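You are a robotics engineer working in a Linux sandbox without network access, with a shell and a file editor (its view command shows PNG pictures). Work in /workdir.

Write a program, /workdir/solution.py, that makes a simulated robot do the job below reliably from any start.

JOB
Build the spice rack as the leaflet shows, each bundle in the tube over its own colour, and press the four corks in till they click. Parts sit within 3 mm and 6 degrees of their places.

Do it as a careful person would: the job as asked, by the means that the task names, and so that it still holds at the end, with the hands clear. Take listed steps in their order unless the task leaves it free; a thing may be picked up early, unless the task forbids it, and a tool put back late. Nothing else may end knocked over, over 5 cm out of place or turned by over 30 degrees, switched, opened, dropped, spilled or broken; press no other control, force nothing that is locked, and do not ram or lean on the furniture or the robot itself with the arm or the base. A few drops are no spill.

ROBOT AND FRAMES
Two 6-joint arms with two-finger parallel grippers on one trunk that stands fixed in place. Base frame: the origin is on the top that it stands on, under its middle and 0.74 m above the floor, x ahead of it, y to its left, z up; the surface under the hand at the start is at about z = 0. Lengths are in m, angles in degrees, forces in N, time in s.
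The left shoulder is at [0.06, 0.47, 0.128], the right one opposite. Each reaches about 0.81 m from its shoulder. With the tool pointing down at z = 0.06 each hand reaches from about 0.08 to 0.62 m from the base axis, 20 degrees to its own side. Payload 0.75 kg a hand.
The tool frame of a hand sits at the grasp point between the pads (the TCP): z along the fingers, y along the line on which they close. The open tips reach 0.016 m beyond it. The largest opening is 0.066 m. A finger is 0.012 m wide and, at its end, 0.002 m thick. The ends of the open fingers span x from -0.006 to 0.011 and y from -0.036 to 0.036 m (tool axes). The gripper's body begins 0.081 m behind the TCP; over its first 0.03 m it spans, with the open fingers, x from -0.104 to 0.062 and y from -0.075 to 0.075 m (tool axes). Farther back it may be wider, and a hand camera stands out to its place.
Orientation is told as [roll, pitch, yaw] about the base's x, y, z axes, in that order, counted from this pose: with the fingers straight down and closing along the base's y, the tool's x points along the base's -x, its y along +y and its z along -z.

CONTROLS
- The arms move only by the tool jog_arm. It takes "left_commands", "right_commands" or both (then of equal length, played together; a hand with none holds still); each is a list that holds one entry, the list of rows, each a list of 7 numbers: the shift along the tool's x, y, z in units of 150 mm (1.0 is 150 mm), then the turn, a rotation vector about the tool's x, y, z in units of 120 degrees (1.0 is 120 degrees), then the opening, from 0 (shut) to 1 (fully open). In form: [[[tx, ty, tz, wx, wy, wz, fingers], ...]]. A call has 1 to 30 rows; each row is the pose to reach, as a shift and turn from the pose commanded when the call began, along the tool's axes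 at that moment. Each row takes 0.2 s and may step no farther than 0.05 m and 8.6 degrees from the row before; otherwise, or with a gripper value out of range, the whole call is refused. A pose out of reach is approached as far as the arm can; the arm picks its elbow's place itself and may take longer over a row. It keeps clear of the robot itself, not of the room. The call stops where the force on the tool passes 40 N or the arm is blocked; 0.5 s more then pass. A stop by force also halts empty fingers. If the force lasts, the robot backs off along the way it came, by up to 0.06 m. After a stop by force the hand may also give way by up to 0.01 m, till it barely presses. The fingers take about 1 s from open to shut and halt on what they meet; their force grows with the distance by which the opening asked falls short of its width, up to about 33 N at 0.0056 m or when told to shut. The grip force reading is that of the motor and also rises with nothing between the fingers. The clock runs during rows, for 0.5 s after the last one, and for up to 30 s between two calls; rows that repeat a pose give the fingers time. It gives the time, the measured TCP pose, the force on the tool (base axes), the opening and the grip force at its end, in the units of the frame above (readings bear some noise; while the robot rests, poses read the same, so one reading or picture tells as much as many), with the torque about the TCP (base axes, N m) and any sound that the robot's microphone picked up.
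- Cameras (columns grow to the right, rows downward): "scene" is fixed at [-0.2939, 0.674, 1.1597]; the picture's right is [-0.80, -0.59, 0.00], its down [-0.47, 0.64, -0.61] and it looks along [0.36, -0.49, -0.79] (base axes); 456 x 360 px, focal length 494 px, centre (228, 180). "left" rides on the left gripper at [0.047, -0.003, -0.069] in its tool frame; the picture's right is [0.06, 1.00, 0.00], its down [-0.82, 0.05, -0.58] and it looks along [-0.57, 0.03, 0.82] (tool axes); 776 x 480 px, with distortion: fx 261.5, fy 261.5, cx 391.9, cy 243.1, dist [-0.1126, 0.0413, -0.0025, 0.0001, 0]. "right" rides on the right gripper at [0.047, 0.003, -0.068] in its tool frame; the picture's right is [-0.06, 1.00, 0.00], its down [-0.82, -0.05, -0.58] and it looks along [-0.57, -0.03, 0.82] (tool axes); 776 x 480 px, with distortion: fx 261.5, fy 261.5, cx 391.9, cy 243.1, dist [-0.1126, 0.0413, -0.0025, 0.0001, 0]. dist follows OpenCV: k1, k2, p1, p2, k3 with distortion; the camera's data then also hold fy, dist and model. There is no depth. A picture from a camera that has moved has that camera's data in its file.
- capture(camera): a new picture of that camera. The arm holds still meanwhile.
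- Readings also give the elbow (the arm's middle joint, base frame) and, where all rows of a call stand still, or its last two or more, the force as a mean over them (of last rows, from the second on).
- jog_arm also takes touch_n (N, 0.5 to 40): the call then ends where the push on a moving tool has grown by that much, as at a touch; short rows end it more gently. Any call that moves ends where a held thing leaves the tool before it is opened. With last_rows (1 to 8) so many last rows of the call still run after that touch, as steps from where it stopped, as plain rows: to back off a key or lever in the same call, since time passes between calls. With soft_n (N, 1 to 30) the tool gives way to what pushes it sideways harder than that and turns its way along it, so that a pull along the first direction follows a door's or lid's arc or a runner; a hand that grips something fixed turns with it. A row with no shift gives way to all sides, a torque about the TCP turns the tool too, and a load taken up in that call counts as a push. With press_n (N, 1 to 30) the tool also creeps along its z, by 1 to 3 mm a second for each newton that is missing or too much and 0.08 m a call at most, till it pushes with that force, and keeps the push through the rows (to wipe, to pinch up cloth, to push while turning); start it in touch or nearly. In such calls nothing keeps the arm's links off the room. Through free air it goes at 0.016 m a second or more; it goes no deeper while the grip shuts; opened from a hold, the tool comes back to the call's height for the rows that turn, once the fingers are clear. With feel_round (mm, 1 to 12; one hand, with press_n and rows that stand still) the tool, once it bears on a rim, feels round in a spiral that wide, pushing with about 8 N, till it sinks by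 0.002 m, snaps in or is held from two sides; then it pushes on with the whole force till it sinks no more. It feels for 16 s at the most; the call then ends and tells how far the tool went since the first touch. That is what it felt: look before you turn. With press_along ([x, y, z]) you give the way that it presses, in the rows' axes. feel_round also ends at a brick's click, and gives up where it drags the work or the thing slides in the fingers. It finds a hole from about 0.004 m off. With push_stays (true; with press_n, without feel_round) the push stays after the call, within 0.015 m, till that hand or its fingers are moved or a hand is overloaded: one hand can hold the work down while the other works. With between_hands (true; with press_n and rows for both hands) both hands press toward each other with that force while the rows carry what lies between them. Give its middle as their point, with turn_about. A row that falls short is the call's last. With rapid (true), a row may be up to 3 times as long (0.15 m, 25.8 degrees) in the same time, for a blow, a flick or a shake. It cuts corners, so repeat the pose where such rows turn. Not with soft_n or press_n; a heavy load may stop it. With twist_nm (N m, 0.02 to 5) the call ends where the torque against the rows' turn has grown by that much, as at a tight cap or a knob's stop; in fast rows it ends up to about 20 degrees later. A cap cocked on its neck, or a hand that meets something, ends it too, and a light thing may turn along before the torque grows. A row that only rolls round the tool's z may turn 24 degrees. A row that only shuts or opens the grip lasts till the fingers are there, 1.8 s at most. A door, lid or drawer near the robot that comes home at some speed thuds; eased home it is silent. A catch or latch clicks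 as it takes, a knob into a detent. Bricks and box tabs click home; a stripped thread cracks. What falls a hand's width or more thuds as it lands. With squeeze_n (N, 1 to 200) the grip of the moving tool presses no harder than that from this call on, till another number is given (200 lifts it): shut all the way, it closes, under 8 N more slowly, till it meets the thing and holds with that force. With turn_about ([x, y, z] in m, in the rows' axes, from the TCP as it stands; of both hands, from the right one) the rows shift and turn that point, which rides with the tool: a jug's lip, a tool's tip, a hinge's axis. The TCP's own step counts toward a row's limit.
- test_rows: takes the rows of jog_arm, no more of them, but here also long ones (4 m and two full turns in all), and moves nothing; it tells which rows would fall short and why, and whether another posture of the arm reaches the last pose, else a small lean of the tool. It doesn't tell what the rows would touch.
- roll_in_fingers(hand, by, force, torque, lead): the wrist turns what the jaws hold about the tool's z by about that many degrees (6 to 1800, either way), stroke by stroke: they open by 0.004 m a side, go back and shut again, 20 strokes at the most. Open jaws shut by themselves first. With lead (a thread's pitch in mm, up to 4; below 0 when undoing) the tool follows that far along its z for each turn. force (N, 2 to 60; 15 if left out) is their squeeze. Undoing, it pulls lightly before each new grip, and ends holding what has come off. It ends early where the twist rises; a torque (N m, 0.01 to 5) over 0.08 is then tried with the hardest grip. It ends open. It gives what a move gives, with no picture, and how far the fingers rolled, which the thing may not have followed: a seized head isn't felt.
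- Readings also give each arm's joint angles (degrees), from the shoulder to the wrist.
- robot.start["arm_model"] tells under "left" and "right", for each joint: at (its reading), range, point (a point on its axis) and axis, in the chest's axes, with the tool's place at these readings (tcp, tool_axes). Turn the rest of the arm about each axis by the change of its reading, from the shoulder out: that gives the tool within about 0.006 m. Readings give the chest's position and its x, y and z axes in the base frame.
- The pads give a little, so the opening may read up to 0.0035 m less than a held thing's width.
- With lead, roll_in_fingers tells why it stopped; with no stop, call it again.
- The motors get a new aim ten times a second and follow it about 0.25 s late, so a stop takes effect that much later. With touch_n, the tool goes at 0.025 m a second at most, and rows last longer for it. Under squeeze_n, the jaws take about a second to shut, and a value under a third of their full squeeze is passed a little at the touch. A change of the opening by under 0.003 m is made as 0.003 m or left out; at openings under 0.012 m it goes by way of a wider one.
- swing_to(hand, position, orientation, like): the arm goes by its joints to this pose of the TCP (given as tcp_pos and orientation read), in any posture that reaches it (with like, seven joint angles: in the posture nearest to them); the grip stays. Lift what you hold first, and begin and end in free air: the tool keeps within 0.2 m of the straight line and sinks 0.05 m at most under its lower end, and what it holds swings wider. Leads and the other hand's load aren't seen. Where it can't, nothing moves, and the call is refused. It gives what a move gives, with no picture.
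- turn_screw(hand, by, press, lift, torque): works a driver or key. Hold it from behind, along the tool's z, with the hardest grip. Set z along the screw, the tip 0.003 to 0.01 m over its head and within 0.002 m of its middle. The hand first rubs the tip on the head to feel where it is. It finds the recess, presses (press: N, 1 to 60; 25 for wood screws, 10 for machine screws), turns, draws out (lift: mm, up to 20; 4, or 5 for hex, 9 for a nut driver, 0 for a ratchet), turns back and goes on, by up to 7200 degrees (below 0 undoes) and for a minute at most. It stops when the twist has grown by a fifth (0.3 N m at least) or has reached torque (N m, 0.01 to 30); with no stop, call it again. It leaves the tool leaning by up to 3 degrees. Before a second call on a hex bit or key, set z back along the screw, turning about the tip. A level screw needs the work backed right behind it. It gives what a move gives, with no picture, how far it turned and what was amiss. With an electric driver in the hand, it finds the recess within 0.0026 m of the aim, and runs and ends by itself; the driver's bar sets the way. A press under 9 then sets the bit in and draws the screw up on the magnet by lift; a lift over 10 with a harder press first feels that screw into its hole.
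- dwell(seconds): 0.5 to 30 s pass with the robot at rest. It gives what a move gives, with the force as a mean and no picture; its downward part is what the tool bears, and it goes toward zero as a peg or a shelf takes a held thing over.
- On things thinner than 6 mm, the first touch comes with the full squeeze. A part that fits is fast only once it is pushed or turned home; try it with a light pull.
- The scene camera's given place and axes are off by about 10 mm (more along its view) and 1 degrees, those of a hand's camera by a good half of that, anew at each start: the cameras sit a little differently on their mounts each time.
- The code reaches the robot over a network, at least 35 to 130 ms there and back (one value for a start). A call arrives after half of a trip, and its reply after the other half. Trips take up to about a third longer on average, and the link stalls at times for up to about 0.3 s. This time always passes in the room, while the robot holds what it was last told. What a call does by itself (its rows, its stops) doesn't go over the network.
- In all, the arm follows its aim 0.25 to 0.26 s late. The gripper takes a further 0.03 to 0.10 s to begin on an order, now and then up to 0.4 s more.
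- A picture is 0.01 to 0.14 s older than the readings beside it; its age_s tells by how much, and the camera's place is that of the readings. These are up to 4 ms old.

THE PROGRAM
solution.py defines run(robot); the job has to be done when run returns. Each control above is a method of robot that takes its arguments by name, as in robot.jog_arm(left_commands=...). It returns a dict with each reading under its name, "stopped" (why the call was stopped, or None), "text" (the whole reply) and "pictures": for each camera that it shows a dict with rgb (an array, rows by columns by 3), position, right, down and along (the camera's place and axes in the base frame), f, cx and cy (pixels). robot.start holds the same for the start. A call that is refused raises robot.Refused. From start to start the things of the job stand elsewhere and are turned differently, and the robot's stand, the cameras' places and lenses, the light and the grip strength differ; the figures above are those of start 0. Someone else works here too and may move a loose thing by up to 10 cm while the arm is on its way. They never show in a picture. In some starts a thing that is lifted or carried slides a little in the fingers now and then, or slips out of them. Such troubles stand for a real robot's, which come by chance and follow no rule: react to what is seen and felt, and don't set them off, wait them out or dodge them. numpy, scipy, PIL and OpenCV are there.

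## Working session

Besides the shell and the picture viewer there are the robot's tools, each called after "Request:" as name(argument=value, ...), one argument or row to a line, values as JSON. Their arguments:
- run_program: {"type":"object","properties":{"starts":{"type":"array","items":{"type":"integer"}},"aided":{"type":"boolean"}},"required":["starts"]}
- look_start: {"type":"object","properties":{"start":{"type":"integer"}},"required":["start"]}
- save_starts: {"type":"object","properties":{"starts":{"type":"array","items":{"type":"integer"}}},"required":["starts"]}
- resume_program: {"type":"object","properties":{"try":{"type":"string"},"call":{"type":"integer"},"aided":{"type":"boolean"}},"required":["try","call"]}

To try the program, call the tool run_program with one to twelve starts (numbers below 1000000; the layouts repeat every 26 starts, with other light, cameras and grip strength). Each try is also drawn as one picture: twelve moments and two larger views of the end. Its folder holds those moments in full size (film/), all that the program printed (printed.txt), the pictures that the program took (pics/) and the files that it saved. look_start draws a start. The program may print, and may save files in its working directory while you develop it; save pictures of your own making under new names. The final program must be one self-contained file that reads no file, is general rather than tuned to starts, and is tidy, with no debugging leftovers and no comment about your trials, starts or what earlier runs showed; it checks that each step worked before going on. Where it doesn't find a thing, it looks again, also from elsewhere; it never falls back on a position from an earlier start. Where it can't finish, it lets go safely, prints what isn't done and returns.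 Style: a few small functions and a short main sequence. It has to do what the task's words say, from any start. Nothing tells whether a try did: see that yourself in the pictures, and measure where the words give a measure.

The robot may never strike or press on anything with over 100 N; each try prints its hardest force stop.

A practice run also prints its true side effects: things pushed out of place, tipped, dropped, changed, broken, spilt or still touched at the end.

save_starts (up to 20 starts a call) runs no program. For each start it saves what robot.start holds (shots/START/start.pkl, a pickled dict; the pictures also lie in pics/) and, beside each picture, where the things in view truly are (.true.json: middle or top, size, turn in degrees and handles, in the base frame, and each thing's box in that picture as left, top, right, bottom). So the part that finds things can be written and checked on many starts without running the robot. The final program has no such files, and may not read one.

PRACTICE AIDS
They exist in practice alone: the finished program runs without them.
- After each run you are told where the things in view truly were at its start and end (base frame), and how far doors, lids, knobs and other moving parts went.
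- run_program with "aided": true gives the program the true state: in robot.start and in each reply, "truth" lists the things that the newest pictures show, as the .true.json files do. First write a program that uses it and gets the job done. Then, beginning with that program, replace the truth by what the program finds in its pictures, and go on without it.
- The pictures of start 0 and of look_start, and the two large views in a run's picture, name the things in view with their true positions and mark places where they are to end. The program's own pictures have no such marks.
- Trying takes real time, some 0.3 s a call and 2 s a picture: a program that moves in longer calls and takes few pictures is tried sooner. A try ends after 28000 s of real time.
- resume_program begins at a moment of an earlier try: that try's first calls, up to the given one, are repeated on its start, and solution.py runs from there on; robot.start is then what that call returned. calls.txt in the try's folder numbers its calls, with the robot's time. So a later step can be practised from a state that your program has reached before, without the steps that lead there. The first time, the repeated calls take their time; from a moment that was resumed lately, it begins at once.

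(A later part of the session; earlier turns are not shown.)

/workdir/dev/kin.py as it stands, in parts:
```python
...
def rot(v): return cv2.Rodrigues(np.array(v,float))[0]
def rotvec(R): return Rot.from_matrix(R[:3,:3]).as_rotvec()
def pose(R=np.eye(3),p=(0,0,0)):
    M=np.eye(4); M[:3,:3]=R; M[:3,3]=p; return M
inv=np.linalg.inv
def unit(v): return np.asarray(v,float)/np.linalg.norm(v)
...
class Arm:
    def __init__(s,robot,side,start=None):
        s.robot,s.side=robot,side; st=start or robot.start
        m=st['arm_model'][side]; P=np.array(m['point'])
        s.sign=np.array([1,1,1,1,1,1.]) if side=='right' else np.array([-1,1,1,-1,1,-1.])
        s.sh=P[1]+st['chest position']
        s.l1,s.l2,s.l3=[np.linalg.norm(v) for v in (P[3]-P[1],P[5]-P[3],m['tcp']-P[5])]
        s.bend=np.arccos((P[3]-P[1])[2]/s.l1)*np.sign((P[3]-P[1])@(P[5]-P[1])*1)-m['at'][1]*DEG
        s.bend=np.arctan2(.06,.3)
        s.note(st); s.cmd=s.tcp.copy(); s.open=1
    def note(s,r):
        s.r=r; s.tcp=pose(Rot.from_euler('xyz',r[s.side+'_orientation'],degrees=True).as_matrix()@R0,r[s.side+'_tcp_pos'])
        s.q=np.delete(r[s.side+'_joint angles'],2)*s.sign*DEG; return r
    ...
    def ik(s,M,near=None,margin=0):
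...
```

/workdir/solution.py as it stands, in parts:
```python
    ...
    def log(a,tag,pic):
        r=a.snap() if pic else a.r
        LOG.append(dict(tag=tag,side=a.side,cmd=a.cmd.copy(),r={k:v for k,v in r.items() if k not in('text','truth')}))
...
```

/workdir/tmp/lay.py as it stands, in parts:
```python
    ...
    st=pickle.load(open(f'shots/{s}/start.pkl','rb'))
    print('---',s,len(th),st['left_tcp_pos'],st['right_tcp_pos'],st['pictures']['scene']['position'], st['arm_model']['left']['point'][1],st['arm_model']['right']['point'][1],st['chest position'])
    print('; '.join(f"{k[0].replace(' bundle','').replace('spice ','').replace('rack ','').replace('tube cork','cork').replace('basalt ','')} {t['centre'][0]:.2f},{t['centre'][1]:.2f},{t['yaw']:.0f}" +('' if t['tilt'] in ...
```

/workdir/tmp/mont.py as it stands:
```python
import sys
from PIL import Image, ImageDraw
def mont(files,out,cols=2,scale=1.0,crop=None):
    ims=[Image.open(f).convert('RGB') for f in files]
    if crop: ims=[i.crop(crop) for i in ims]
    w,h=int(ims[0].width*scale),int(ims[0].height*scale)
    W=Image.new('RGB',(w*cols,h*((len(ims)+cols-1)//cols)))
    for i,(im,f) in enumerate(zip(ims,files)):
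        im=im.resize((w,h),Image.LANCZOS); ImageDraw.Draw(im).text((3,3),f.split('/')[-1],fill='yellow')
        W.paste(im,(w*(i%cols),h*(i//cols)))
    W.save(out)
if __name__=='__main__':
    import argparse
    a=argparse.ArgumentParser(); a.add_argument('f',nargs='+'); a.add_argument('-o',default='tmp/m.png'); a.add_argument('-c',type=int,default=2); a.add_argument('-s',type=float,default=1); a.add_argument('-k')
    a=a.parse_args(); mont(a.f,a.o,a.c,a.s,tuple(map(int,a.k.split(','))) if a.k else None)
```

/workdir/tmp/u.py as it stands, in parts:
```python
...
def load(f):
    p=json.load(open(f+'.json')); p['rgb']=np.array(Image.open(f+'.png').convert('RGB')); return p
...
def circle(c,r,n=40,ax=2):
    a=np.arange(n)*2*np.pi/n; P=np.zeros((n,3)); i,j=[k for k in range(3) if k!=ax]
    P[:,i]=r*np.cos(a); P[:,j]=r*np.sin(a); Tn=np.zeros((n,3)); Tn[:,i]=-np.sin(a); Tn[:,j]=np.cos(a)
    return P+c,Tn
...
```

Request:
run_program(
  starts=[3,7],
  aided=true,
)

```text
start 3: the program crashed; ended at 7 s after 5 calls; force stops 0; side effects: none; picture: runs/005_start3/film.png
truly, at the start (base frame, m): basalt foot middle [0.31, 0.018, 0.017], turned -108.0 degrees; rack post middle [0.298, 0.305, 0.011], turned 0.0 degrees; rack post middle [0.275, -0.362, 0.011], turned -91.0 degrees; rack rail middle [0.209, 0.329, 0.008], turned -93.0 degrees; spice tube middle [0.265, -0.28, 0.013], turned 90.0 degrees; spice tube middle [0.265, -0.24, 0.013], turned 90.0 degrees; spice tube middle [0.201, -0.174, 0.013], turned 83.0 degrees; spice tube middle [0.469, -0.279, 0.013], turned 98.0 degrees; vanilla bundle middle [0.249, -0.325, 0.008], turned 88.0 degrees; cinnamon bundle middle [0.421, -0.173, 0.008], turned 102.0 degrees; lemongrass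 bundle middle [0.435, -0.23, 0.008], turned 90.0 degrees; vetiver bundle middle [0.418, -0.335, 0.008], turned 84.0 degrees; tube cork middle [0.396, -0.433, 0.013], turned 91.0 degrees; tube cork middle [0.543, -0.347, 0.013], turned 114.0 degrees; tube cork middle [0.381, 0.214, 0.013], turned 44.0 degrees; tube cork middle [0.448, -0.078, 0.013], turned 174.0 degrees
truly, at the end (base frame, m): basalt foot middle [0.31, 0.018, 0.017], turned -108.0 degrees; rack post middle [0.298, 0.305, 0.011], turned 0.0 degrees; rack post middle [0.275, -0.362, 0.011], turned -91.0 degrees; rack rail middle [0.209, 0.329, 0.008], turned -93.0 degrees; spice tube middle [0.265, -0.28, 0.013], turned 90.0 degrees; spice tube middle [0.265, -0.24, 0.013], turned 90.0 degrees; spice tube middle [0.201, -0.174, 0.013], turned 83.0 degrees; spice tube middle [0.469, -0.279, 0.013], turned 98.0 degrees; vanilla bundle middle [0.249, -0.325, 0.008], turned 88.0 degrees; cinnamon bundle middle [0.421, -0.173, 0.008], turned 102.0 degrees; lemongrass bundle middle [0.435, -0.23, 0.008], turned 90.0 degrees; vetiver bundle middle [0.418, -0.335, 0.008], turned 84.0 degrees; tube cork middle [0.396, -0.433, 0.013], turned 91.0 degrees; tube cork middle [0.543, -0.347, 0.013], turned 114.0 degrees; tube cork middle [0.381, 0.214, 0.013], turned 44.0 degrees; tube cork middle [0.448, -0.078, 0.013], turned 174.0 degrees
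left 0.30589439354130044 0.2999826995011545 0.19982046942192885 [ 0.42  0.2  -0.16] [-0.08 -0.01 -0.02  0.08  0.03  0.05]
right 0.30587404270385543 0.30001523294659554 0.1998156400285023 [ 0.2   0.13 -0.05] [-0.   -0.09  0.11  0.02 -0.08 -0.01]
Traceback (most recent call last):
  File "solution.py", line 29, in run
    k+=1; log(a,'cal',1); good=q
          ~~~^^^^^^^^^^^
  File "solution.py", line 12, in log
    r=a.snap() if pic else a.r
      ~~~~~~^^
  File "/workdir/dev/kin.py", line 47, in snap
    def snap(s): return s.note(s.robot.capture(camera=s.side))
                        ~~~~~~^^^^^^^^^^^^^^^^^^^^^^^^^^^^^^^^
  File "/workdir/dev/kin.py", line 23, in note
    s.r=r; s.tcp=pose(Rot.from_euler('xyz',r[s.side+'_orientation'],degrees=True).as_matrix()@R0,r[s.side+'_tcp_pos'])
                                           ~^^^^^^^^^^^^^^^^^^^^^^^
KeyError: 'left_orientation'

start 7: the program crashed; ended at 6 s after 5 calls; force stops 0; side effects: none; picture: runs/005_start7/film.png
truly, at the start (base frame, m): basalt foot middle [0.302, 0.035, 0.017], turned 23.0 degrees; rack post middle [0.339, 0.345, 0.011], turned 2.0 degrees; rack post middle [0.317, -0.335, 0.011], turned 105.0 degrees; rack rail middle [0.195, 0.383, 0.008], turned -90.0 degrees; spice tube middle [0.264, -0.237, 0.013], turned 90.0 degrees; spice tube middle [0.265, -0.19, 0.013], turned 90.0 degrees; spice tube middle [0.238, -0.12, 0.013], turned 91.0 degrees; spice tube middle [0.442, -0.236, 0.013], turned 95.0 degrees; vanilla bundle middle [0.263, -0.279, 0.008], turned 90.0 degrees; cinnamon bundle middle [0.432, -0.124, 0.008], turned 85.0 degrees; lemongrass bundle middle [0.435, -0.18, 0.008], turned 90.0 degrees; vetiver bundle middle [0.466, -0.297,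 0.008], turned 98.0 degrees; tube cork middle [0.323, -0.481, 0.013], turned 144.0 degrees; tube cork middle [0.584, -0.283, 0.013], turned 110.0 degrees; tube cork middle [0.414, 0.224, 0.013], turned -114.0 degrees; tube cork middle [0.253, 0.25, 0.013], turned 154.0 degrees
truly, at the end (base frame, m): basalt foot middle [0.302, 0.035, 0.017], turned 23.0 degrees; rack post middle [0.339, 0.345, 0.011], turned 2.0 degrees; rack post middle [0.317, -0.335, 0.011], turned 105.0 degrees; rack rail middle [0.195, 0.383, 0.008], turned -90.0 degrees; spice tube middle [0.264, -0.237, 0.013], turned 90.0 degrees; spice tube middle [0.265, -0.19, 0.013], turned 90.0 degrees; spice tube middle [0.238, -0.12, 0.013], turned 91.0 degrees; spice tube middle [0.442, -0.236, 0.013], turned 95.0 degrees; vanilla bundle middle [0.263, -0.279, 0.008], turned 90.0 degrees; cinnamon bundle middle [0.432, -0.124, 0.008], turned 85.0 degrees; lemongrass bundle middle [0.435, -0.18, 0.008], turned 90.0 degrees; vetiver bundle middle [0.466, -0.297, 0.008], turned 98.0 degrees; tube cork middle [0.323, -0.481, 0.013], turned 144.0 degrees; tube cork middle [0.584, -0.283, 0.013], turned 110.0 degrees; tube cork middle [0.414, 0.224, 0.013], turned -114.0 degrees; tube cork middle [0.253, 0.25, 0.013], turned 154.0 degrees
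left 0.3058249499305117 0.3000264821644916 0.19981491435826304 [ 0.33 -0.44 -0.54] [-0.02 -0.1   0.05  0.05  0.07 -0.01]
right 0.3059021575602238 0.29999789999265 0.1997146714690736 [-0.07  0.46 -0.1 ] [-0.05 -0.12  0.15  0.01 -0.1   0.05]
Traceback (most recent call last):
  File "solution.py", line 29, in run
    k+=1; log(a,'cal',1); good=q
          ~~~^^^^^^^^^^^
  File "solution.py", line 12, in log
    r=a.snap() if pic else a.r
      ~~~~~~^^
  File "/workdir/dev/kin.py", line 47, in snap
    def snap(s): return s.note(s.robot.capture(camera=s.side))
                        ~~~~~~^^^^^^^^^^^^^^^^^^^^^^^^^^^^^^^^
  File "/workdir/dev/kin.py", line 23, in note
    s.r=r; s.tcp=pose(Rot.from_euler('xyz',r[s.side+'_orientation'],degrees=True).as_matrix()@R0,r[s.side+'_tcp_pos'])
                                           ~^^^^^^^^^^^^^^^^^^^^^^^
KeyError: 'left_orientation'
```

Request:
run_program(
  starts=[3,7],
  aided=true,
)

```text
start 3: the program ran to its end; ended at 269 s after 354 calls; force stops 0; side effects: none; picture: runs/006_start3/film.png
truly, at the start (base frame, m): basalt foot middle [0.31, 0.018, 0.017], turned -108.0 degrees; rack post middle [0.298, 0.305, 0.011], turned 0.0 degrees; rack post middle [0.275, -0.362, 0.011], turned -91.0 degrees; rack rail middle [0.209, 0.329, 0.008], turned -93.0 degrees; spice tube middle [0.265, -0.28, 0.013], turned 90.0 degrees; spice tube middle [0.265, -0.24, 0.013], turned 90.0 degrees; spice tube middle [0.201, -0.174, 0.013], turned 83.0 degrees; spice tube middle [0.469, -0.279, 0.013], turned 98.0 degrees; vanilla bundle middle [0.249, -0.325, 0.008], turned 88.0 degrees; cinnamon bundle middle [0.421, -0.173, 0.008], turned 102.0 degrees; lemongrass bundle middle [0.435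, -0.23, 0.008], turned 90.0 degrees; vetiver bundle middle [0.418, -0.335, 0.008], turned 84.0 degrees; tube cork middle [0.396, -0.433, 0.013], turned 91.0 degrees; tube cork middle [0.543, -0.347, 0.013], turned 114.0 degrees; tube cork middle [0.381, 0.214, 0.013], turned 44.0 degrees; tube cork middle [0.448, -0.078, 0.013], turned 174.0 degrees
truly, at the end (base frame, m): basalt foot middle [0.31, 0.018, 0.017], turned -108.0 degrees; rack post middle [0.298, 0.305, 0.011], turned 0.0 degrees; rack post middle [0.275, -0.362, 0.011], turned -91.0 degrees; rack rail middle [0.209, 0.329, 0.008], turned -93.0 degrees; spice tube middle [0.265, -0.28, 0.013], turned 90.0 degrees; spice tube middle [0.265, -0.24, 0.013], turned 90.0 degrees; spice tube middle [0.201, -0.174, 0.013], turned 83.0 degrees; spice tube middle [0.469, -0.279, 0.013], turned 98.0 degrees; vanilla bundle middle [0.249, -0.325, 0.008], turned 88.0 degrees; cinnamon bundle middle [0.421, -0.173, 0.008], turned 102.0 degrees; lemongrass bundle middle [0.435, -0.23, 0.008], turned 90.0 degrees; vetiver bundle middle [0.418, -0.335, 0.008], turned 84.0 degrees; tube cork middle [0.396, -0.433, 0.013], turned 91.0 degrees; tube cork middle [0.543, -0.347, 0.013], turned 114.0 degrees; tube cork middle [0.381, 0.214, 0.013], turned 44.0 degrees; tube cork middle [0.448, -0.078, 0.013], turned 174.0 degrees

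start 7: the program ran to its end; ended at 263 s after 354 calls; force stops 0; side effects: none; picture: runs/006_start7/film.png
truly, at the start (base frame, m): basalt foot middle [0.302, 0.035, 0.017], turned 23.0 degrees; rack post middle [0.339, 0.345, 0.011], turned 2.0 degrees; rack post middle [0.317, -0.335, 0.011], turned 105.0 degrees; rack rail middle [0.195, 0.383, 0.008], turned -90.0 degrees; spice tube middle [0.264, -0.237, 0.013], turned 90.0 degrees; spice tube middle [0.265, -0.19, 0.013], turned 90.0 degrees; spice tube middle [0.238, -0.12, 0.013], turned 91.0 degrees; spice tube middle [0.442, -0.236, 0.013], turned 95.0 degrees; vanilla bundle middle [0.263, -0.279, 0.008], turned 90.0 degrees; cinnamon bundle middle [0.432, -0.124, 0.008], turned 85.0 degrees; lemongrass bundle middle [0.435, -0.18, 0.008], turned 90.0 degrees; vetiver bundle middle [0.466, -0.297, 0.008], turned 98.0 degrees; tube cork middle [0.323, -0.481, 0.013], turned 144.0 degrees; tube cork middle [0.584, -0.283, 0.013], turned 110.0 degrees; tube cork middle [0.414, 0.224, 0.013], turned -114.0 degrees; tube cork middle [0.253, 0.25, 0.013], turned 154.0 degrees
truly, at the end (base frame, m): basalt foot middle [0.302, 0.035, 0.017], turned 23.0 degrees; rack post middle [0.339, 0.345, 0.011], turned 2.0 degrees; rack post middle [0.317, -0.335, 0.011], turned 105.0 degrees; rack rail middle [0.195, 0.383, 0.008], turned -90.0 degrees; spice tube middle [0.264, -0.237, 0.013], turned 90.0 degrees; spice tube middle [0.265, -0.19, 0.013], turned 90.0 degrees; spice tube middle [0.238, -0.12, 0.013], turned 91.0 degrees; spice tube middle [0.442, -0.236, 0.013], turned 95.0 degrees; vanilla bundle middle [0.263, -0.279, 0.008], turned 90.0 degrees; cinnamon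 bundle middle [0.432, -0.124, 0.008], turned 85.0 degrees; lemongrass bundle middle [0.435, -0.18, 0.008], turned 90.0 degrees; vetiver bundle middle [0.466, -0.297, 0.008], turned 98.0 degrees; tube cork middle [0.323, -0.481, 0.013], turned 144.0 degrees; tube cork middle [0.584, -0.283, 0.013], turned 110.0 degrees; tube cork middle [0.414, 0.224, 0.013], turned -114.0 degrees; tube cork middle [0.253, 0.25, 0.013], turned 154.0 degrees
```

```bash
cd /workdir/tmp; cat > fr.py <<'E'
import sys,pickle; sys.path.insert(0,'../dev')
from kin import *
np.set_printoptions(precision=2,suppress=True,linewidth=200)
for run in ['006_start3','006_start7']:
    st,L=pickle.load(open(f'../runs/{run}/log.pkl','rb'))
    A={h:Arm(None,h,st) for h in('left','right')}
    print(run)
    for h in A:
        a=A[h]; rows=[]
        for l in L:
            if l['side']==h and l['tag']=='cal':
                a.note(l['r']); q=a.ik(a.tcp); qc=a.ik(l['cmd']); rows.append((qc-q)/DEG)
        rows=np.array(rows); print(h,'cmd-read min',rows.min(0),'max',rows.max(0))
        for j in range(6):
            o=[]
            for l in L:
                if l['side']==h and l['tag']==f'j{j}':
                    a.note(l['r']); q=a.ik(a.tcp); qc=a.ik(l['cmd']); o.append((qc-q)[j]/DEG)
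            print(' ',j,np.array(o))
E
python3 fr.py; cat ../runs/006_start3/printed.txt; python3 mont.py $(ls ../runs/006_start3/pics/*left.png | sed -n '2,15p' | head -12) -o m.png -c 4 -s 0.5
```

```text
006_start3
left cmd-read min [-0.27 -2.4  -1.38 -0.72 -0.45 -0.62] max [0.33 0.1  0.25 0.72 0.59 1.1 ]
  0 [ 0.31  0.29  0.22 -0.09 -0.01 -0.02 -0.22 -0.16 -0.16 -0.22 -0.08 -0.32 -0.2   0.07  0.24  0.12  0.14 -0.    0.04  0.04  0.07]
  1 [ 0.07 -0.25 -0.17 -0.62 -0.94 -1.15 -1.51 -1.81 -2.08 -2.3  -2.1  -2.48 -2.61 -2.29 -1.98 -1.68 -1.38 -1.04 -0.72 -0.39 -0.15]
  2 [-0.36 -1.14 -0.76 -0.96 -1.08 -1.23 -0.89 -1.05 -0.86 -0.58 -0.68 -1.16 -0.76 -0.38 -0.14 -0.23 -0.22 -0.11 -0.37 -0.37 -1.07]
  3 [ 0.34  0.11  0.16 -0.23  0.09 -0.25 -0.02 -0.32  0.   -0.3  -0.08 -0.55  0.    0.03  0.15  0.34  0.33  0.13  0.13  0.33  0.33]
  4 [-0.19  0.11  0.35 -0.14 -0.48 -0.84 -0.39 -0.45 -0.53 -0.68 -0.36 -0.87 -0.4  -0.11  0.22 -0.07  0.18  0.43 -0.05  0.21 -0.33]
  5 [ 0.61  0.01  0.37  0.08  0.22 -0.07 -0.02 -0.32 -0.22 -0.12 -0.1  -0.27 -0.06  0.24  0.04  0.34  0.16  0.27  0.4   0.29  0.06]
right cmd-read min [-0.18 -2.65 -1.14 -0.69 -0.86 -0.45] max [ 0.22 -0.09  0.5   0.36  0.49  0.45]
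  0 [ 0.29  0.29  0.19 -0.11 -0.07 -0.18 -0.26 -0.18 -0.16 -0.13 -0.07 -0.37 -0.38 -0.02 -0.05  0.15  0.14  0.07  0.22  0.27  0.23]
  1 [-0.46 -0.61 -0.56 -0.88 -1.22 -1.53 -1.8  -2.1  -2.37 -2.58 -2.45 -2.05 -2.21 -1.93 -1.56 -1.22 -0.93 -0.68 -0.38 -0.26  0.05]
  2 [-0.27 -0.18 -0.85 -1.04 -1.39 -1.12 -1.03 -1.09 -0.87 -0.78 -0.99 -0.59 -0.7  -0.63 -0.54 -0.24  0.02 -0.35 -0.59 -0.24 -0.47]
  3 [ 0.41  0.4   0.19 -0.11 -0.24 -0.2  -0.19 -0.1  -0.09 -0.29 -0.26 -0.43 -0.06  0.22  0.04  0.34  0.03  0.33  0.03  0.33  0.13]
  4 [ 0.66  0.65  0.38 -0.22 -0.58 -0.42 -0.75 -0.33 -0.29 -0.44 -0.39 -0.69 -0.74 -0.13  0.42  0.63  0.24  0.52 -0.1   0.08  0.42]
  5 [ 0.52  0.52  0.62  0.34  0.04 -0.31 -0.24 -0.07 -0.19 -0.44 -0.73 -0.1  -0.4   0.04  0.37  0.35  0.32  0.41  0.4   0.44  0.38]
006_start7
left cmd-read min [-0.38 -2.51 -1.43 -0.37 -0.73 -0.66] max [0.36 0.23 0.43 0.8  0.85 0.7 ]
  0 [ 0.39  0.19  0.15 -0.15 -0.12 -0.08 -0.26 -0.02 -0.17 -0.15 -0.29 -0.42 -0.28  0.   -0.03  0.27  0.22  0.18  0.12  0.08  0.06]
  1 [ 0.09 -0.13 -0.28 -0.55 -0.89 -1.14 -1.43 -1.78 -2.02 -2.35 -2.61 -2.73 -2.69 -2.4  -1.97 -1.7  -1.4  -1.1  -0.75 -0.51 -0.19]
  2 [ 0.8   0.36  0.14 -0.37 -0.64 -0.7  -0.7  -0.96 -0.8  -0.63 -0.69 -1.02 -0.81 -0.46 -0.28  0.1   0.22 -0.24 -0.05 -0.25 -0.11]
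  3 [ 0.26  0.47  0.1  -0.06 -0.36 -0.21 -0.51 -0.16 -0.42 -0.23 -0.53 -0.43  0.05  0.22  0.33  0.42  0.42  0.4   0.39  0.56  0.56]
  4 [ 0.2   0.38  0.35  0.09 -0.16 -0.29 -0.21 -0.21 -0.21 -0.27 -0.37 -0.5  -0.04  0.25  0.1   0.41  0.03  0.33  0.28 -0.16  0.16]
  5 [ 0.24  0.41  0.21 -0.09 -0.13 -0.43 -0.41 -0.44 -0.42 -0.45 -0.43 -0.33 -0.26  0.05 -0.06  0.18  0.26  0.17  0.38  0.41  0.27]
right cmd-read min [-0.24 -3.02 -1.34 -0.51 -0.79 -0.4 ] max [0.24 0.11 0.49 0.41 0.92 0.64]
  0 [ 0.14  0.03  0.24 -0.07 -0.25 -0.22 -0.12 -0.24 -0.12 -0.15 -0.09 -0.04 -0.    0.18  0.14  0.27  0.19  0.29  0.09  0.17  0.27]
  1 [-0.32 -0.15 -0.51 -0.82 -1.16 -1.48 -1.74 -1.99 -2.33 -2.62 -2.84 -2.93 -2.76 -2.43 -2.13 -1.82 -1.51 -1.19 -0.83 -0.58 -0.4 ]
  2 [-0.13 -0.34 -0.25 -0.6  -0.68 -0.68 -0.33 -0.58 -0.21 -0.05 -0.19 -0.29 -0.64 -0.26 -0.43 -0.23  0.21  0.21  0.27  0.01 -0.01]
  3 [ 0.13  0.34  0.14 -0.26 -0.04 -0.34 -0.16 -0.36 -0.33 -0.22 -0.27 -0.19 -0.4  -0.1   0.22 -0.01  0.31  0.1   0.4   0.2  -0.01]
  4 [ 0.42  0.65  0.2  -0.26 -0.47 -0.49 -0.47 -0.37 -0.47 -0.48 -0.55 -0.54 -0.2   0.17  0.36 -0.12  0.18  0.02  0.06  0.24 -0.16]
  5 [ 0.35  0.4   0.25 -0.05  0.12 -0.1  -0.04 -0.32 -0.16 -0.05 -0.09 -0.22 -0.26  0.15 -0.02  0.27  0.09 -0.05  0.25  0.07 -0.06]
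```

View /workdir/tmp/m.png

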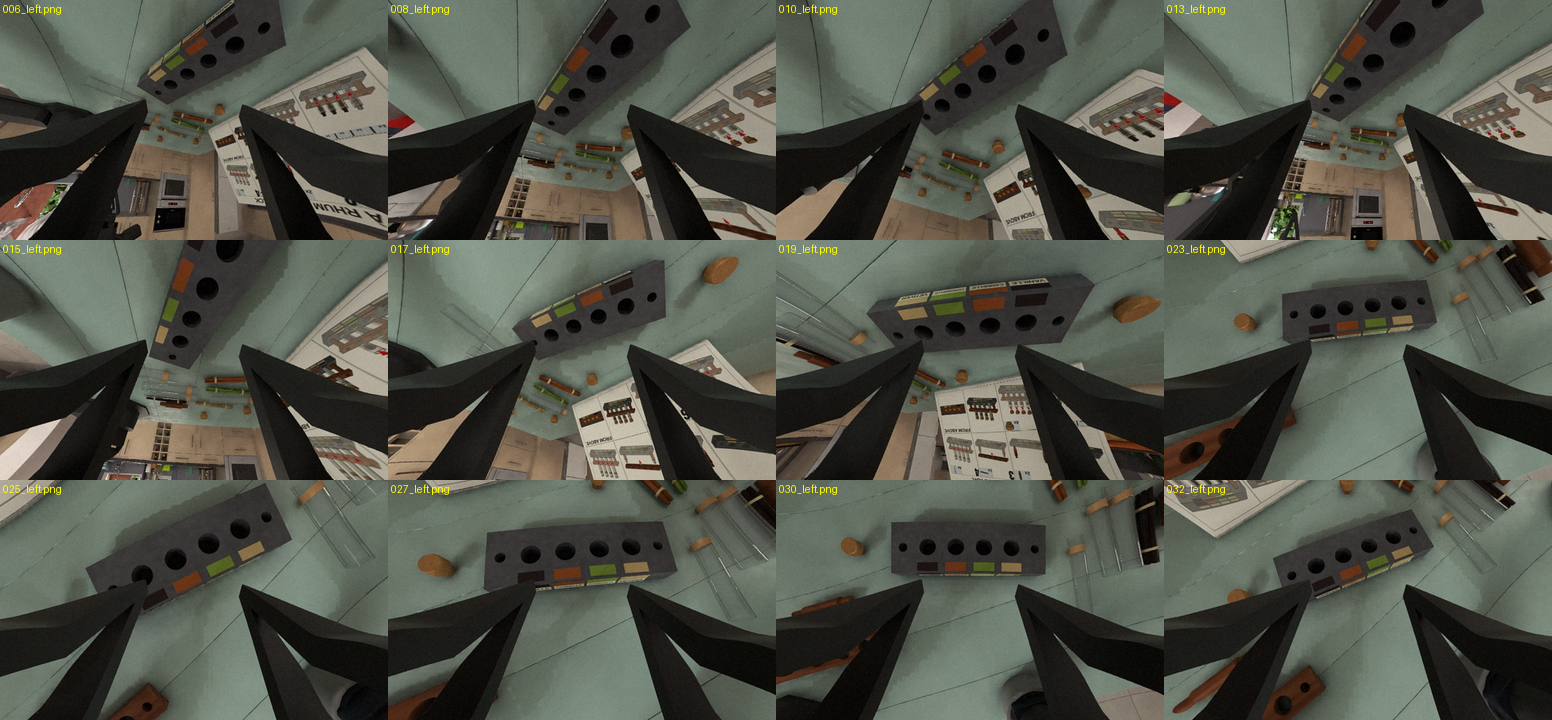

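```bash
cd /workdir/dev; cat > vis.py <<'E'
from kin import *
MM=1e-3
def disc(r,z,x=0,n=24):
    a=np.arange(n)*2*np.pi/n; r=r*(1+3.3/n**2)
    return np.c_[x+r*np.cos(a),r*np.sin(a),np.full(n,z)]*MM
def rod(r,z0,z1,x=0,r1=None): return np.vstack([disc(r,z0,x),disc(r1 or r,z1,x)])
def box(xs,ys,zs): return np.array([[x,y,z] for x in xs for y in ys for z in zs])*MM
DARK,WARM,ANY=np.array([-.58,-.58,-.58]),np.array([1.4,-1.4,0]),None
SOCK=(-69,-23,23,69)
FOOT=[(DARK,[disc(13.4,33,x) for x in SOCK]+[disc(7.2,33,x) for x in(-110,110)]),
      (ANY,[box((x-17,x+17),(-39,-25),(33,)) for x in SOCK]),
      (ANY,[box((-130,130),(-42,42),(0,33))])]
RAIL=[(DARK,[disc(13.7,15,x) for x in SOCK]+[disc(7.5,15,x) for x in(-110,110)]),(WARM,[box((-130,130),(-23,23),(0,15))])]
def move(M,P): return P@M[:3,:3].T+M[:3,3]
class View:
    def __init__(s,pic,C=None):
        s.rgb=cv2.GaussianBlur(pic['rgb'].astype(np.float32),(0,0),.7)
        u,_,v=np.linalg.svd(np.c_[pic['right'],pic['down'],pic['along']])
        s.C=pose(u@v,pic['position']) if C is None else C
        s.f=np.array([pic['f'],pic['fy']]); s.c=np.array([pic['cx'],pic['cy']]); s.k=pic['dist']
        s.hidden=np.zeros(s.rgb.shape[:2],np.uint8)
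    def pixel(s,P):
        P=(P-s.C[:3,3])@s.C[:3,:3]; n=P[...,:2]/np.maximum(P[...,2:],1e-3); x,y=n[...,0],n[...,1]
        k1,k2,p1,p2,k3=s.k; r=np.minimum(x*x+y*y,4); g=1+r*(k1+r*(k2+r*k3))
        return np.stack([x*g+2*p1*x*y+p2*(r+2*x*x),y*g+p1*(r+2*y*y)+2*p2*x*y],-1)*s.f+s.c
    def sample(s,uv,img=None):
        uv=uv.astype(np.float32)
        return cv2.remap(s.rgb if img is None else img,uv[...,0],uv[...,1],cv2.INTER_LINEAR,borderMode=cv2.BORDER_REPLICATE)
    def free(s,mask,uv):
        return cv2.remap(mask,*uv.astype(np.float32).T[:,None],cv2.INTER_NEAREST,borderValue=1)[0]==0
    def contour(s,P):
        Q=(P-s.C[:3,3])@s.C[:3,:3]; ok=Q[:,2]>.012; P,Q=P[ok],Q[ok]
        if len(P)<3: return np.zeros((0,3)),np.zeros((0,2)),np.zeros((0,2))
        n=Q[:,:2]/Q[:,2:]; i=cv2.convexHull(n.astype(np.float32),returnPoints=False)[:,0]; i=np.r_[i,i[0]]
        L=np.r_[0,np.cumsum(np.linalg.norm(np.diff(n[i],axis=0),axis=1))]
        t=np.linspace(0,L[-1],int(np.clip(L[-1]*s.f[0]/2.5,8,500)),endpoint=False)+1e-6
        k=np.clip(np.searchsorted(L,t)-1,0,len(i)-2); a=((t-L[k])/(L[k+1]-L[k]+1e-12))[:,None]
        w0,w1=(1-a)/Q[i[k],2:],a/Q[i[k+1],2:]
        S=(P[i[k]]*w0+P[i[k+1]]*w1)/(w0+w1); uv=s.pixel(S); d=s.pixel(S+1e-3*(P[i[k+1]]-P[i[k]]))-uv
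        return S,uv,np.c_[d[:,1],-d[:,0]]/(np.linalg.norm(d,axis=1)[:,None]+1e-12)
    def outline(s,model,M):
        cover=s.hidden.copy(); out=[]
        for kind,pieces in model:
            cs=[s.contour(move(M,P)) for P in pieces]; cs=[c for c in cs if len(c[0])]; before=cover.copy()
            for S,uv,n in cs: cv2.fillPoly(cover,[np.clip(uv*8,-1e5,1e5).astype(np.int32)],1,shift=3)
            for S,uv,n in cs:
                ok=s.free(cover,uv+2*n)&s.free(before,uv-2*n)
                if ok.sum()>2: out.append((kind,S[ok],uv[ok],n[ok]))
        return out
    def response(s,kind,uv,n,span):
        t=np.arange(-span-1,span+1.01,.5); V=s.sample(uv[:,None]+t[None,:,None]*n[:,None]); G=V[:,:-4]-V[:,4:]
        return t[2:-2],(np.linalg.norm(G,axis=2) if kind is None else G@kind)
    def edges(s,model,M,span):
        out=[]
        for kind,S,uv,n in s.outline(model,M):
            t,g=s.response(kind,uv,n,span); k=np.clip((g*np.exp(-.5*(t/span)**2)).argmax(1),1,len(t)-2); i=np.arange(len(k))
            a,b,c=g[i,k-1],g[i,k],g[i,k+1]; d=t[k]+.25*np.clip((a-c)/np.minimum(a-2*b+c,-1e-6),-2,2)
            out.append(np.c_[S,n,d,np.clip(b/12-.3,0,1)])
        return np.vstack(out) if out else np.zeros((0,7))
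    def slide(s,model,M,span):
        """shift M across the view to where its outline matches best"""
        gx,gy=[cv2.Sobel(s.rgb,-1,*d)/4 for d in((1,0),(0,1))]; G=np.mgrid[-span:span+1:1.5,-span:span+1:1.5].reshape(2,-1).T; score=0
        ol=s.outline(model,M)
        if not ol: return M
        for kind,S,uv,n in ol:
            q=uv[::2,None]+G; n=n[::2]; g=-(s.sample(q,gx)*n[:,:1,None]+s.sample(q,gy)*n[:,1:,None])
            score=score+np.tanh(np.maximum(np.linalg.norm(g,axis=2) if kind is None else g@kind,0)/15).sum(0)
        S=np.vstack([o[1] for o in ol]).mean(0); d=G[score.argmax()]
        e=unit(S-s.C[:3,3]); J=(s.pixel(S+1e-4*np.eye(3))-s.pixel(S)).T/1e-4
        return pose(p=np.linalg.solve(np.vstack([J,e]),[*d,0]))@M
def fit(views,model,M,sigma,spans=(6,4,3,2,2),prior=None):
    """pose that puts the model's outline on the pictures' edges; sigma: prior spread (shift in world axes, turn in world axes)"""
    prior=M if prior is None else prior; W=np.diag(1/np.array(sigma,float)**2)
    for span in spans:
        J,d,w=[],[],[]
        for v in views:
            E=v.edges(model,M,span); S,n=E[:,:3],E[:,3:5]
            g=((v.pixel(S[:,None]+1e-5*np.eye(3))-v.pixel(S)[:,None])*n[:,None]).sum(2)/1e-5
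            J.append(np.c_[g,np.cross(S-M[:3,3],g)]); d.append(E[:,5]); w.append(E[:,6])
        J,d,w=np.vstack(J),np.concatenate(d),np.concatenate(w)
        x0=np.r_[prior[:3,3]-M[:3,3],rotvec(prior[:3,:3]@M[:3,:3].T)]; x=np.zeros(6)
        for c in np.geomspace(span,max(span/5,.4),6):
            u=w/(1+((d-J@x)/c)**2)**2; H=J.T@(J*u[:,None])+W
            x=np.linalg.solve(H,J.T@(u*d)+W@x0)
        M=pose(rot(x[3:])@M[:3,:3],M[:3,3]+x[:3])
    return M,(w*(abs(d-J@x)<.8)).sum()/max(len(d),30),inv(H)
def show(v,model,M,s=3,pad=25,gain=1.8,box=None):
    uv=np.vstack([o[2] for o in v.outline(model,M)]+[v.pixel(M[None,:3,3])]); h,w=v.rgb.shape[:2]
    x0,y0=np.maximum(uv.min(0)-pad,0).astype(int); x1,y1=np.minimum(uv.max(0)+pad,(w,h)).astype(int)
    if box: x0,y0,x1,y1=box
    im=cv2.resize(np.clip(v.rgb[y0:y1,x0:x1]*gain,0,255).astype(np.uint8),None,fx=s,fy=s,interpolation=cv2.INTER_CUBIC)
    for a,b in uv: cv2.circle(im,(int((a-x0+.5)*s),int((b-y0+.5)*s)),0 if s<3 else 1,(0,255,255),-1)
    return im
def sheet(ims,out,W=1500):
    from PIL import Image
    x=y=hh=0; pl=[]
    for im in ims:
        if x+im.shape[1]>W and x: x=0; y+=hh+3; hh=0
        pl.append((x,y,im)); x+=im.shape[1]+3; hh=max(hh,im.shape[0])
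    S=Image.new('RGB',(W,y+hh))
    for x,y,im in pl: S.paste(Image.fromarray(im),(x,y))
    S.save(out)
E
cd ../tmp; cat > cal.py <<'E'
import sys,pickle,time; sys.path.insert(0,'../dev')
from vis import *
np.set_printoptions(precision=2,suppress=True,linewidth=200)
for run in ['006_start3','006_start7']:
    st,L=pickle.load(open(f'../runs/{run}/log.pkl','rb'))
    A={h:Arm(None,h,st) for h in('left','right')}
    f=[t for t in st['truth'] if 'foot' in t['name']][0]; F=pose(rot(Z*f['yaw']*DEG),[*f['centre'][:2],0])
    out=[]; ims=[]
    for l in L:
        h=l['side']
        if not l['r']['pictures']: continue
        v=View(l['r']['pictures'][h]); a=A[h]; a.note(l['r'])
        v.hidden=cv2.dilate(cv2.morphologyEx((v.rgb.max(2)<52).astype(np.uint8),cv2.MORPH_OPEN,np.ones((9,9))),np.ones((9,9))); v.hidden[:185]=0
        best=None
        for sc in (-.02,0,.02):
          M=F.copy(); M[:3,3]+=unit(F[:3,3]-v.C[:3,3])*sc
          M=v.slide(FOOT,M,36); r=fit([v],FOOT,M,[.02]*3+[.07]*3,(10,8,6,4,3,2,2))
          if best is None or r[1]>best[1]: best=r
        M,q,cov=best
        C=F@inv(M)@v.C; out.append(dict(side=h,tag=l['tag'],q=a.ik(a.tcp),tcp=a.tcp,C0=v.C,C=C,score=q,cov=cov,cmd=l['cmd'],M=M))
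        if l['tag']=='cal' and run[-1]=='3': print(h,f'{q:.2f}',a.q/DEG//1,(C-v.C)[:3,3]*1000,rotvec(C@inv(v.C))/DEG,np.sqrt(np.diag(cov))[3:]/DEG)
        if len(ims)<6: ims.append(show(v,FOOT,M,1.5))
    print([round(o['score'],2) for o in out].__repr__().replace('np.float64',''))
    pickle.dump((st,out),open(f'{run}.pkl','wb'))
sheet(ims,'m.png')
E
time python3 cal.py
```

```text
left 0.85 [-62.  -2. 104.   1.  50.  -2.] [-0.37 -1.15 -3.52] [-1.68  0.28  0.14] [0.13 0.15 0.07]
left 0.69 [-59.  15.  86.  -4.  67.  16.] [ 7.74 -4.39  0.28] [-0.39  3.27  0.32] [0.16 0.16 0.06]
left 0.87 [-61.  28.  60.  -1.  90.  -3.] [ 1.93 -0.93 -3.24] [-1.39  1.42 -0.17] [0.2  0.18 0.05]
left 0.95 [-58.   9.  96.  -8.  53.  18.] [ 0.85 -1.74 -2.68] [-1.58  0.47  0.39] [0.09 0.13 0.05]
left 0.88 [-59.  22.  75.  -6.  72.  29.] [-0.09 -0.6  -4.14] [-2.01  0.28  0.21] [0.16 0.3  0.06]
left 0.93 [-64.  20.  70.   2.  84. -20.] [ 1.12 -0.49 -2.26] [-1.51  1.33 -0.19] [0.14 0.17 0.06]
left 0.80 [-70.  16.  90.  16.  59. -47.] [-1.04  0.4  -3.24] [-1.54  0.85 -0.16] [0.06 0.1  0.05]
left 0.87 [-85.   1. 113.  49.  51.  96.] [-0.55 -3.59 -3.63] [-0.25  1.05 -0.07] [0.1  0.16 0.07]
left 0.84 [-68.   5. 113.  21.  31. 145.] [-0.87 -3.88 -0.52] [-1.15  0.38  0.4 ] [0.08 0.15 0.04]
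left 0.87 [-83.   7. 116.  62.  43.  80.] [ 0.5  -2.67 -3.89] [-0.04  1.19  0.16] [0.06 0.1  0.05]
left 0.92 [-80.   8.  96.  32.  60. 109.] [-0.07 -3.9  -3.27] [-0.64  0.98 -0.19] [0.1  0.17 0.05]
left 0.85 [-76.  -6. 124.  49.  29. 112.] [-1.78 -3.46 -1.8 ] [-0.63  0.84  0.1 ] [0.11 0.17 0.07]
left 0.89 [-86.   9. 110.  57.  53.  81.] [ 0.92 -2.87 -4.01] [-0.01  1.29  0.03] [0.08 0.12 0.06]
left 0.85 [-64.  23.  66.   4.  81. 156.] [-1.1  -3.98 -1.84] [-1.43  0.42 -0.2 ] [0.18 0.36 0.05]
right 0.88 [ 60.  31.  53.   3.  88. -25.] [-5.43  2.2   3.34] [ 0.01 -2.58 -3.83] [0.24 0.5  0.07]
right 0.88 [ 55.  13.  92.  16.  52. -37.] [-4.9   0.08  1.12] [-0.04 -1.04 -2.87] [0.15 0.27 0.06]
right 0.90 [ 59.  29.  69.   7.  71. -33.] [-4.49  1.43  3.02] [ 0.01 -2.08 -3.28] [0.14 0.28 0.06]
right 0.91 [ 56.   3. 103.  11.  49. -25.] [-4.58  0.71  1.7 ] [ 0.26 -1.26 -2.74] [0.12 0.32 0.05]
right 0.87 [ 61.  30.  64.   1.  79. -13.] [-5.29  2.47  2.57] [ 0.19 -2.79 -3.45] [0.14 0.34 0.05]
right 0.87 [ 61.  37.  51.   1.  89. -24.] [-4.94  2.52  2.97] [ 0.2  -2.95 -3.66] [0.17 0.35 0.05]
right 0.90 [63. 30. 66. -2. 75.  9.] [-6.08  3.71  1.71] [ 0.13 -3.09 -3.27] [0.09 0.23 0.05]
right 0.89 [  66.   27.   65.   -5.   79. -152.] [0.97 2.92 5.83] [ 0.22 -0.98 -3.33] [0.15 0.51 0.04]
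right 0.92 [  72.    2.  111.  -27.   36. -138.] [-3.42  2.96  6.3 ] [ 1.63  0.69 -1.15] [0.12 0.17 0.04]
right 0.91 [  73.   15.   85.  -24.   59. -128.] [-3.41  2.83  6.96] [ 2.02 -0.64 -1.96] [0.19 0.33 0.05]
right 0.90 [  73.   20.   84.  -23.   60. -123.] [-3.07  2.88  6.98] [ 1.96 -0.85 -2.08] [0.1  0.26 0.03]
right 0.90 [  73.   24.   78.  -19.   66. -119.] [-2.74  2.8   7.07] [ 1.79 -1.25 -2.35] [0.07 0.27 0.03]
right 0.94 [  74.   11.  113.  -52.   28. -108.] [-6.12  3.72  5.93] [ 2.03  1.1  -0.32] [0.07 0.12 0.03]
right 0.91 [  71.   13.   93.  -20.   51. -138.] [-2.68  3.04  6.84] [ 1.54 -0.28 -1.88] [0.15 0.3  0.04]
[(0.85), (0.69), (0.87), (0.95), (0.88), (0.93), (0.8), (0.87), (0.84), (0.87), (0.92), (0.85), (0.89), (0.85), (0.88), (0.86), (0.86), (0.86), (0.87), (0.82), (0.85), (0.87), (0.87), (0.84), (0.87), (0.87), (0.88), (0.88), (0.9), (0.91), (0.87), (0.87), (0.9), (0.94), (0.89), (0.94), (0.89), (0.89), (0.89), (0.93), (0.91), (0.87), (0.88), (0.84), (0.88), (0.89), (0.92), (0.91), (0.9), (0.9), (0.94), (0.91)]
[(0.76), (0.77), (0.95), (0.77), (0.97), (0.96), (0.88), (0.96), (0.98), (0.96), (0.96), (0.87), (0.95), (0.87), (0.87), (0.86), (0.88), (0.85), (0.91), (0.86), (0.86), (0.86), (0.9), (0.85), (0.86), (0.87), (0.96), (0.83), (0.86), (0.8), (0.97), (0.95), (0.82), (0.87), (0.78), (0.84), (0.85), (0.88), (0.84), (0.89), (0.93), (0.87), (0.86), (0.84), (0.91), (0.85), (0.87), (0.86), (0.91), (0.92), (0.88), (0.86)]
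real	0m49.682s
user	0m42.473s
sys	0m4.514s
```

View /workdir/tmp/m.png

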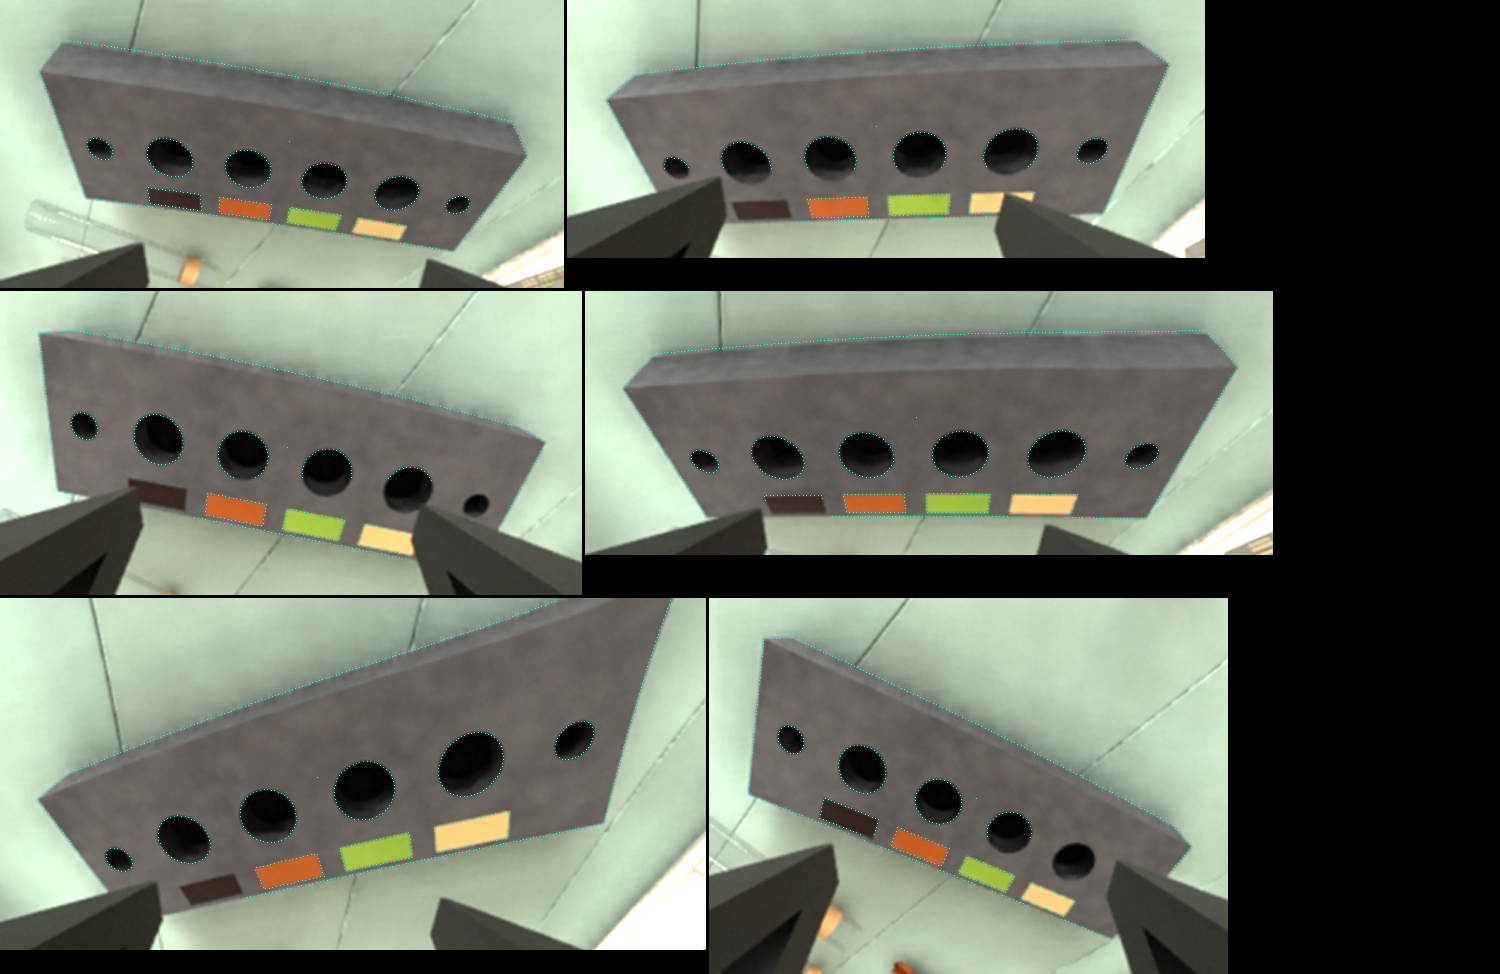

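```bash
cd /workdir/tmp; cat > cal2.py <<'E'
import sys,pickle,time; sys.path.insert(0,'../dev')
from vis import *
import vis
from scipy.optimize import least_squares
np.set_printoptions(precision=2,suppress=True,linewidth=200)
data=[]
for run in ['006_start3','006_start7']:
    st,L=pickle.load(open(f'../runs/{run}/log.pkl','rb')); _,out=pickle.load(open(f'{run}.pkl','rb'))
    L=[l for l in L if l['r']['pictures']]
    for l,o in zip(L,out):
        if o['tag']!='cal' or o['score']<.8: continue
        v=View(l['r']['pictures'][o['side']])
        v.hidden=cv2.dilate(cv2.morphologyEx((v.rgb.max(2)<52).astype(np.uint8),cv2.MORPH_OPEN,np.ones((9,9))),np.ones((9,9))); v.hidden[:185]=0
        data.append([v,o['M']])
def mk(p):
    r1,r2,l0,l1,lw,w0,w1,hl,z0,x2=p
    return [(DARK,[disc(r1,33,x) for x in SOCK]+[disc(r2,33,x) for x in(-x2,x2)]),(ANY,[box((x-lw,x+lw),(l0,l1),(33,)) for x in SOCK]),(ANY,[box((-hl,hl),(w0,w1),(z0,33))])]
p=np.array([13.4,7.2,-39,-25,17,-42,42,130,0,110.])
for it in range(3):
    H=np.zeros((10,10)); b=np.zeros(10); m=mk(p)
    for D in data:
        v,M=D; M,q,_=fit([v],m,M,[.02]*3+[.07]*3,(3,2)); D[1]=M
        E=v.edges(m,M,2.5); S,n,d,w=E[:,:3],E[:,3:5],E[:,5],E[:,6]; w=w/(1+(d/.7)**2)**2
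        g=((v.pixel(S[:,None]+1e-5*np.eye(3))-v.pixel(S)[:,None])*n[:,None]).sum(2)/1e-5
        Jp=np.c_[g,np.cross(S-M[:3,3],g)]; l=move(inv(M),S)*1000; gl=g@M[:3,:3]/1000; Jm=np.zeros((len(S),10))
        for i,(P,G) in enumerate(zip(l,gl)):
            x,y,z=P; cx=min((-110,-69,-23,23,69,110),key=lambda c:abs(c-x))
            if abs(y)<15 and abs(x)<120:
                Jm[i,int(abs(cx)>100)]=unit([x-cx,y,0])@G
                if abs(cx)>100: Jm[i,9]=np.sign(x)*G[0]
            elif z>32.9 and p[2]-.01<y<p[3]+.01 and abs(x)<100:
                if abs(y-p[2])<.01: Jm[i,2]=G[1]
                elif abs(y-p[3])<.01: Jm[i,3]=G[1]
                else: Jm[i,4]=np.sign(x-min(SOCK,key=lambda c:abs(c-x)))*G[0]
            else:
                if abs(y-p[5])<.01: Jm[i,5]=G[1]
                if abs(y-p[6])<.01: Jm[i,6]=G[1]
                if abs(abs(x)-p[7])<.01: Jm[i,7]=np.sign(x)*G[0]
                if abs(z-p[8])<.01: Jm[i,8]=G[2]
        sw=np.sqrt(w)[:,None]; Q,_=np.linalg.qr(Jp*sw); A=Jm*sw; A-=Q@(Q.T@A); H+=A.T@A; b+=A.T@(d*sw[:,0])
    p=p+np.linalg.solve(H,b); print(p)
E
python3 cal2.py
```

```text
[ 13.37   7.17 -39.02 -24.95  17.04 -41.92  41.95 129.89   1.89 109.97]
[ 13.36   7.17 -39.03 -24.94  17.05 -41.9   41.96 129.86   2.82 109.96]
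[ 13.36   7.17 -39.03 -24.94  17.05 -41.89  41.97 129.85   3.2  109.96]
```

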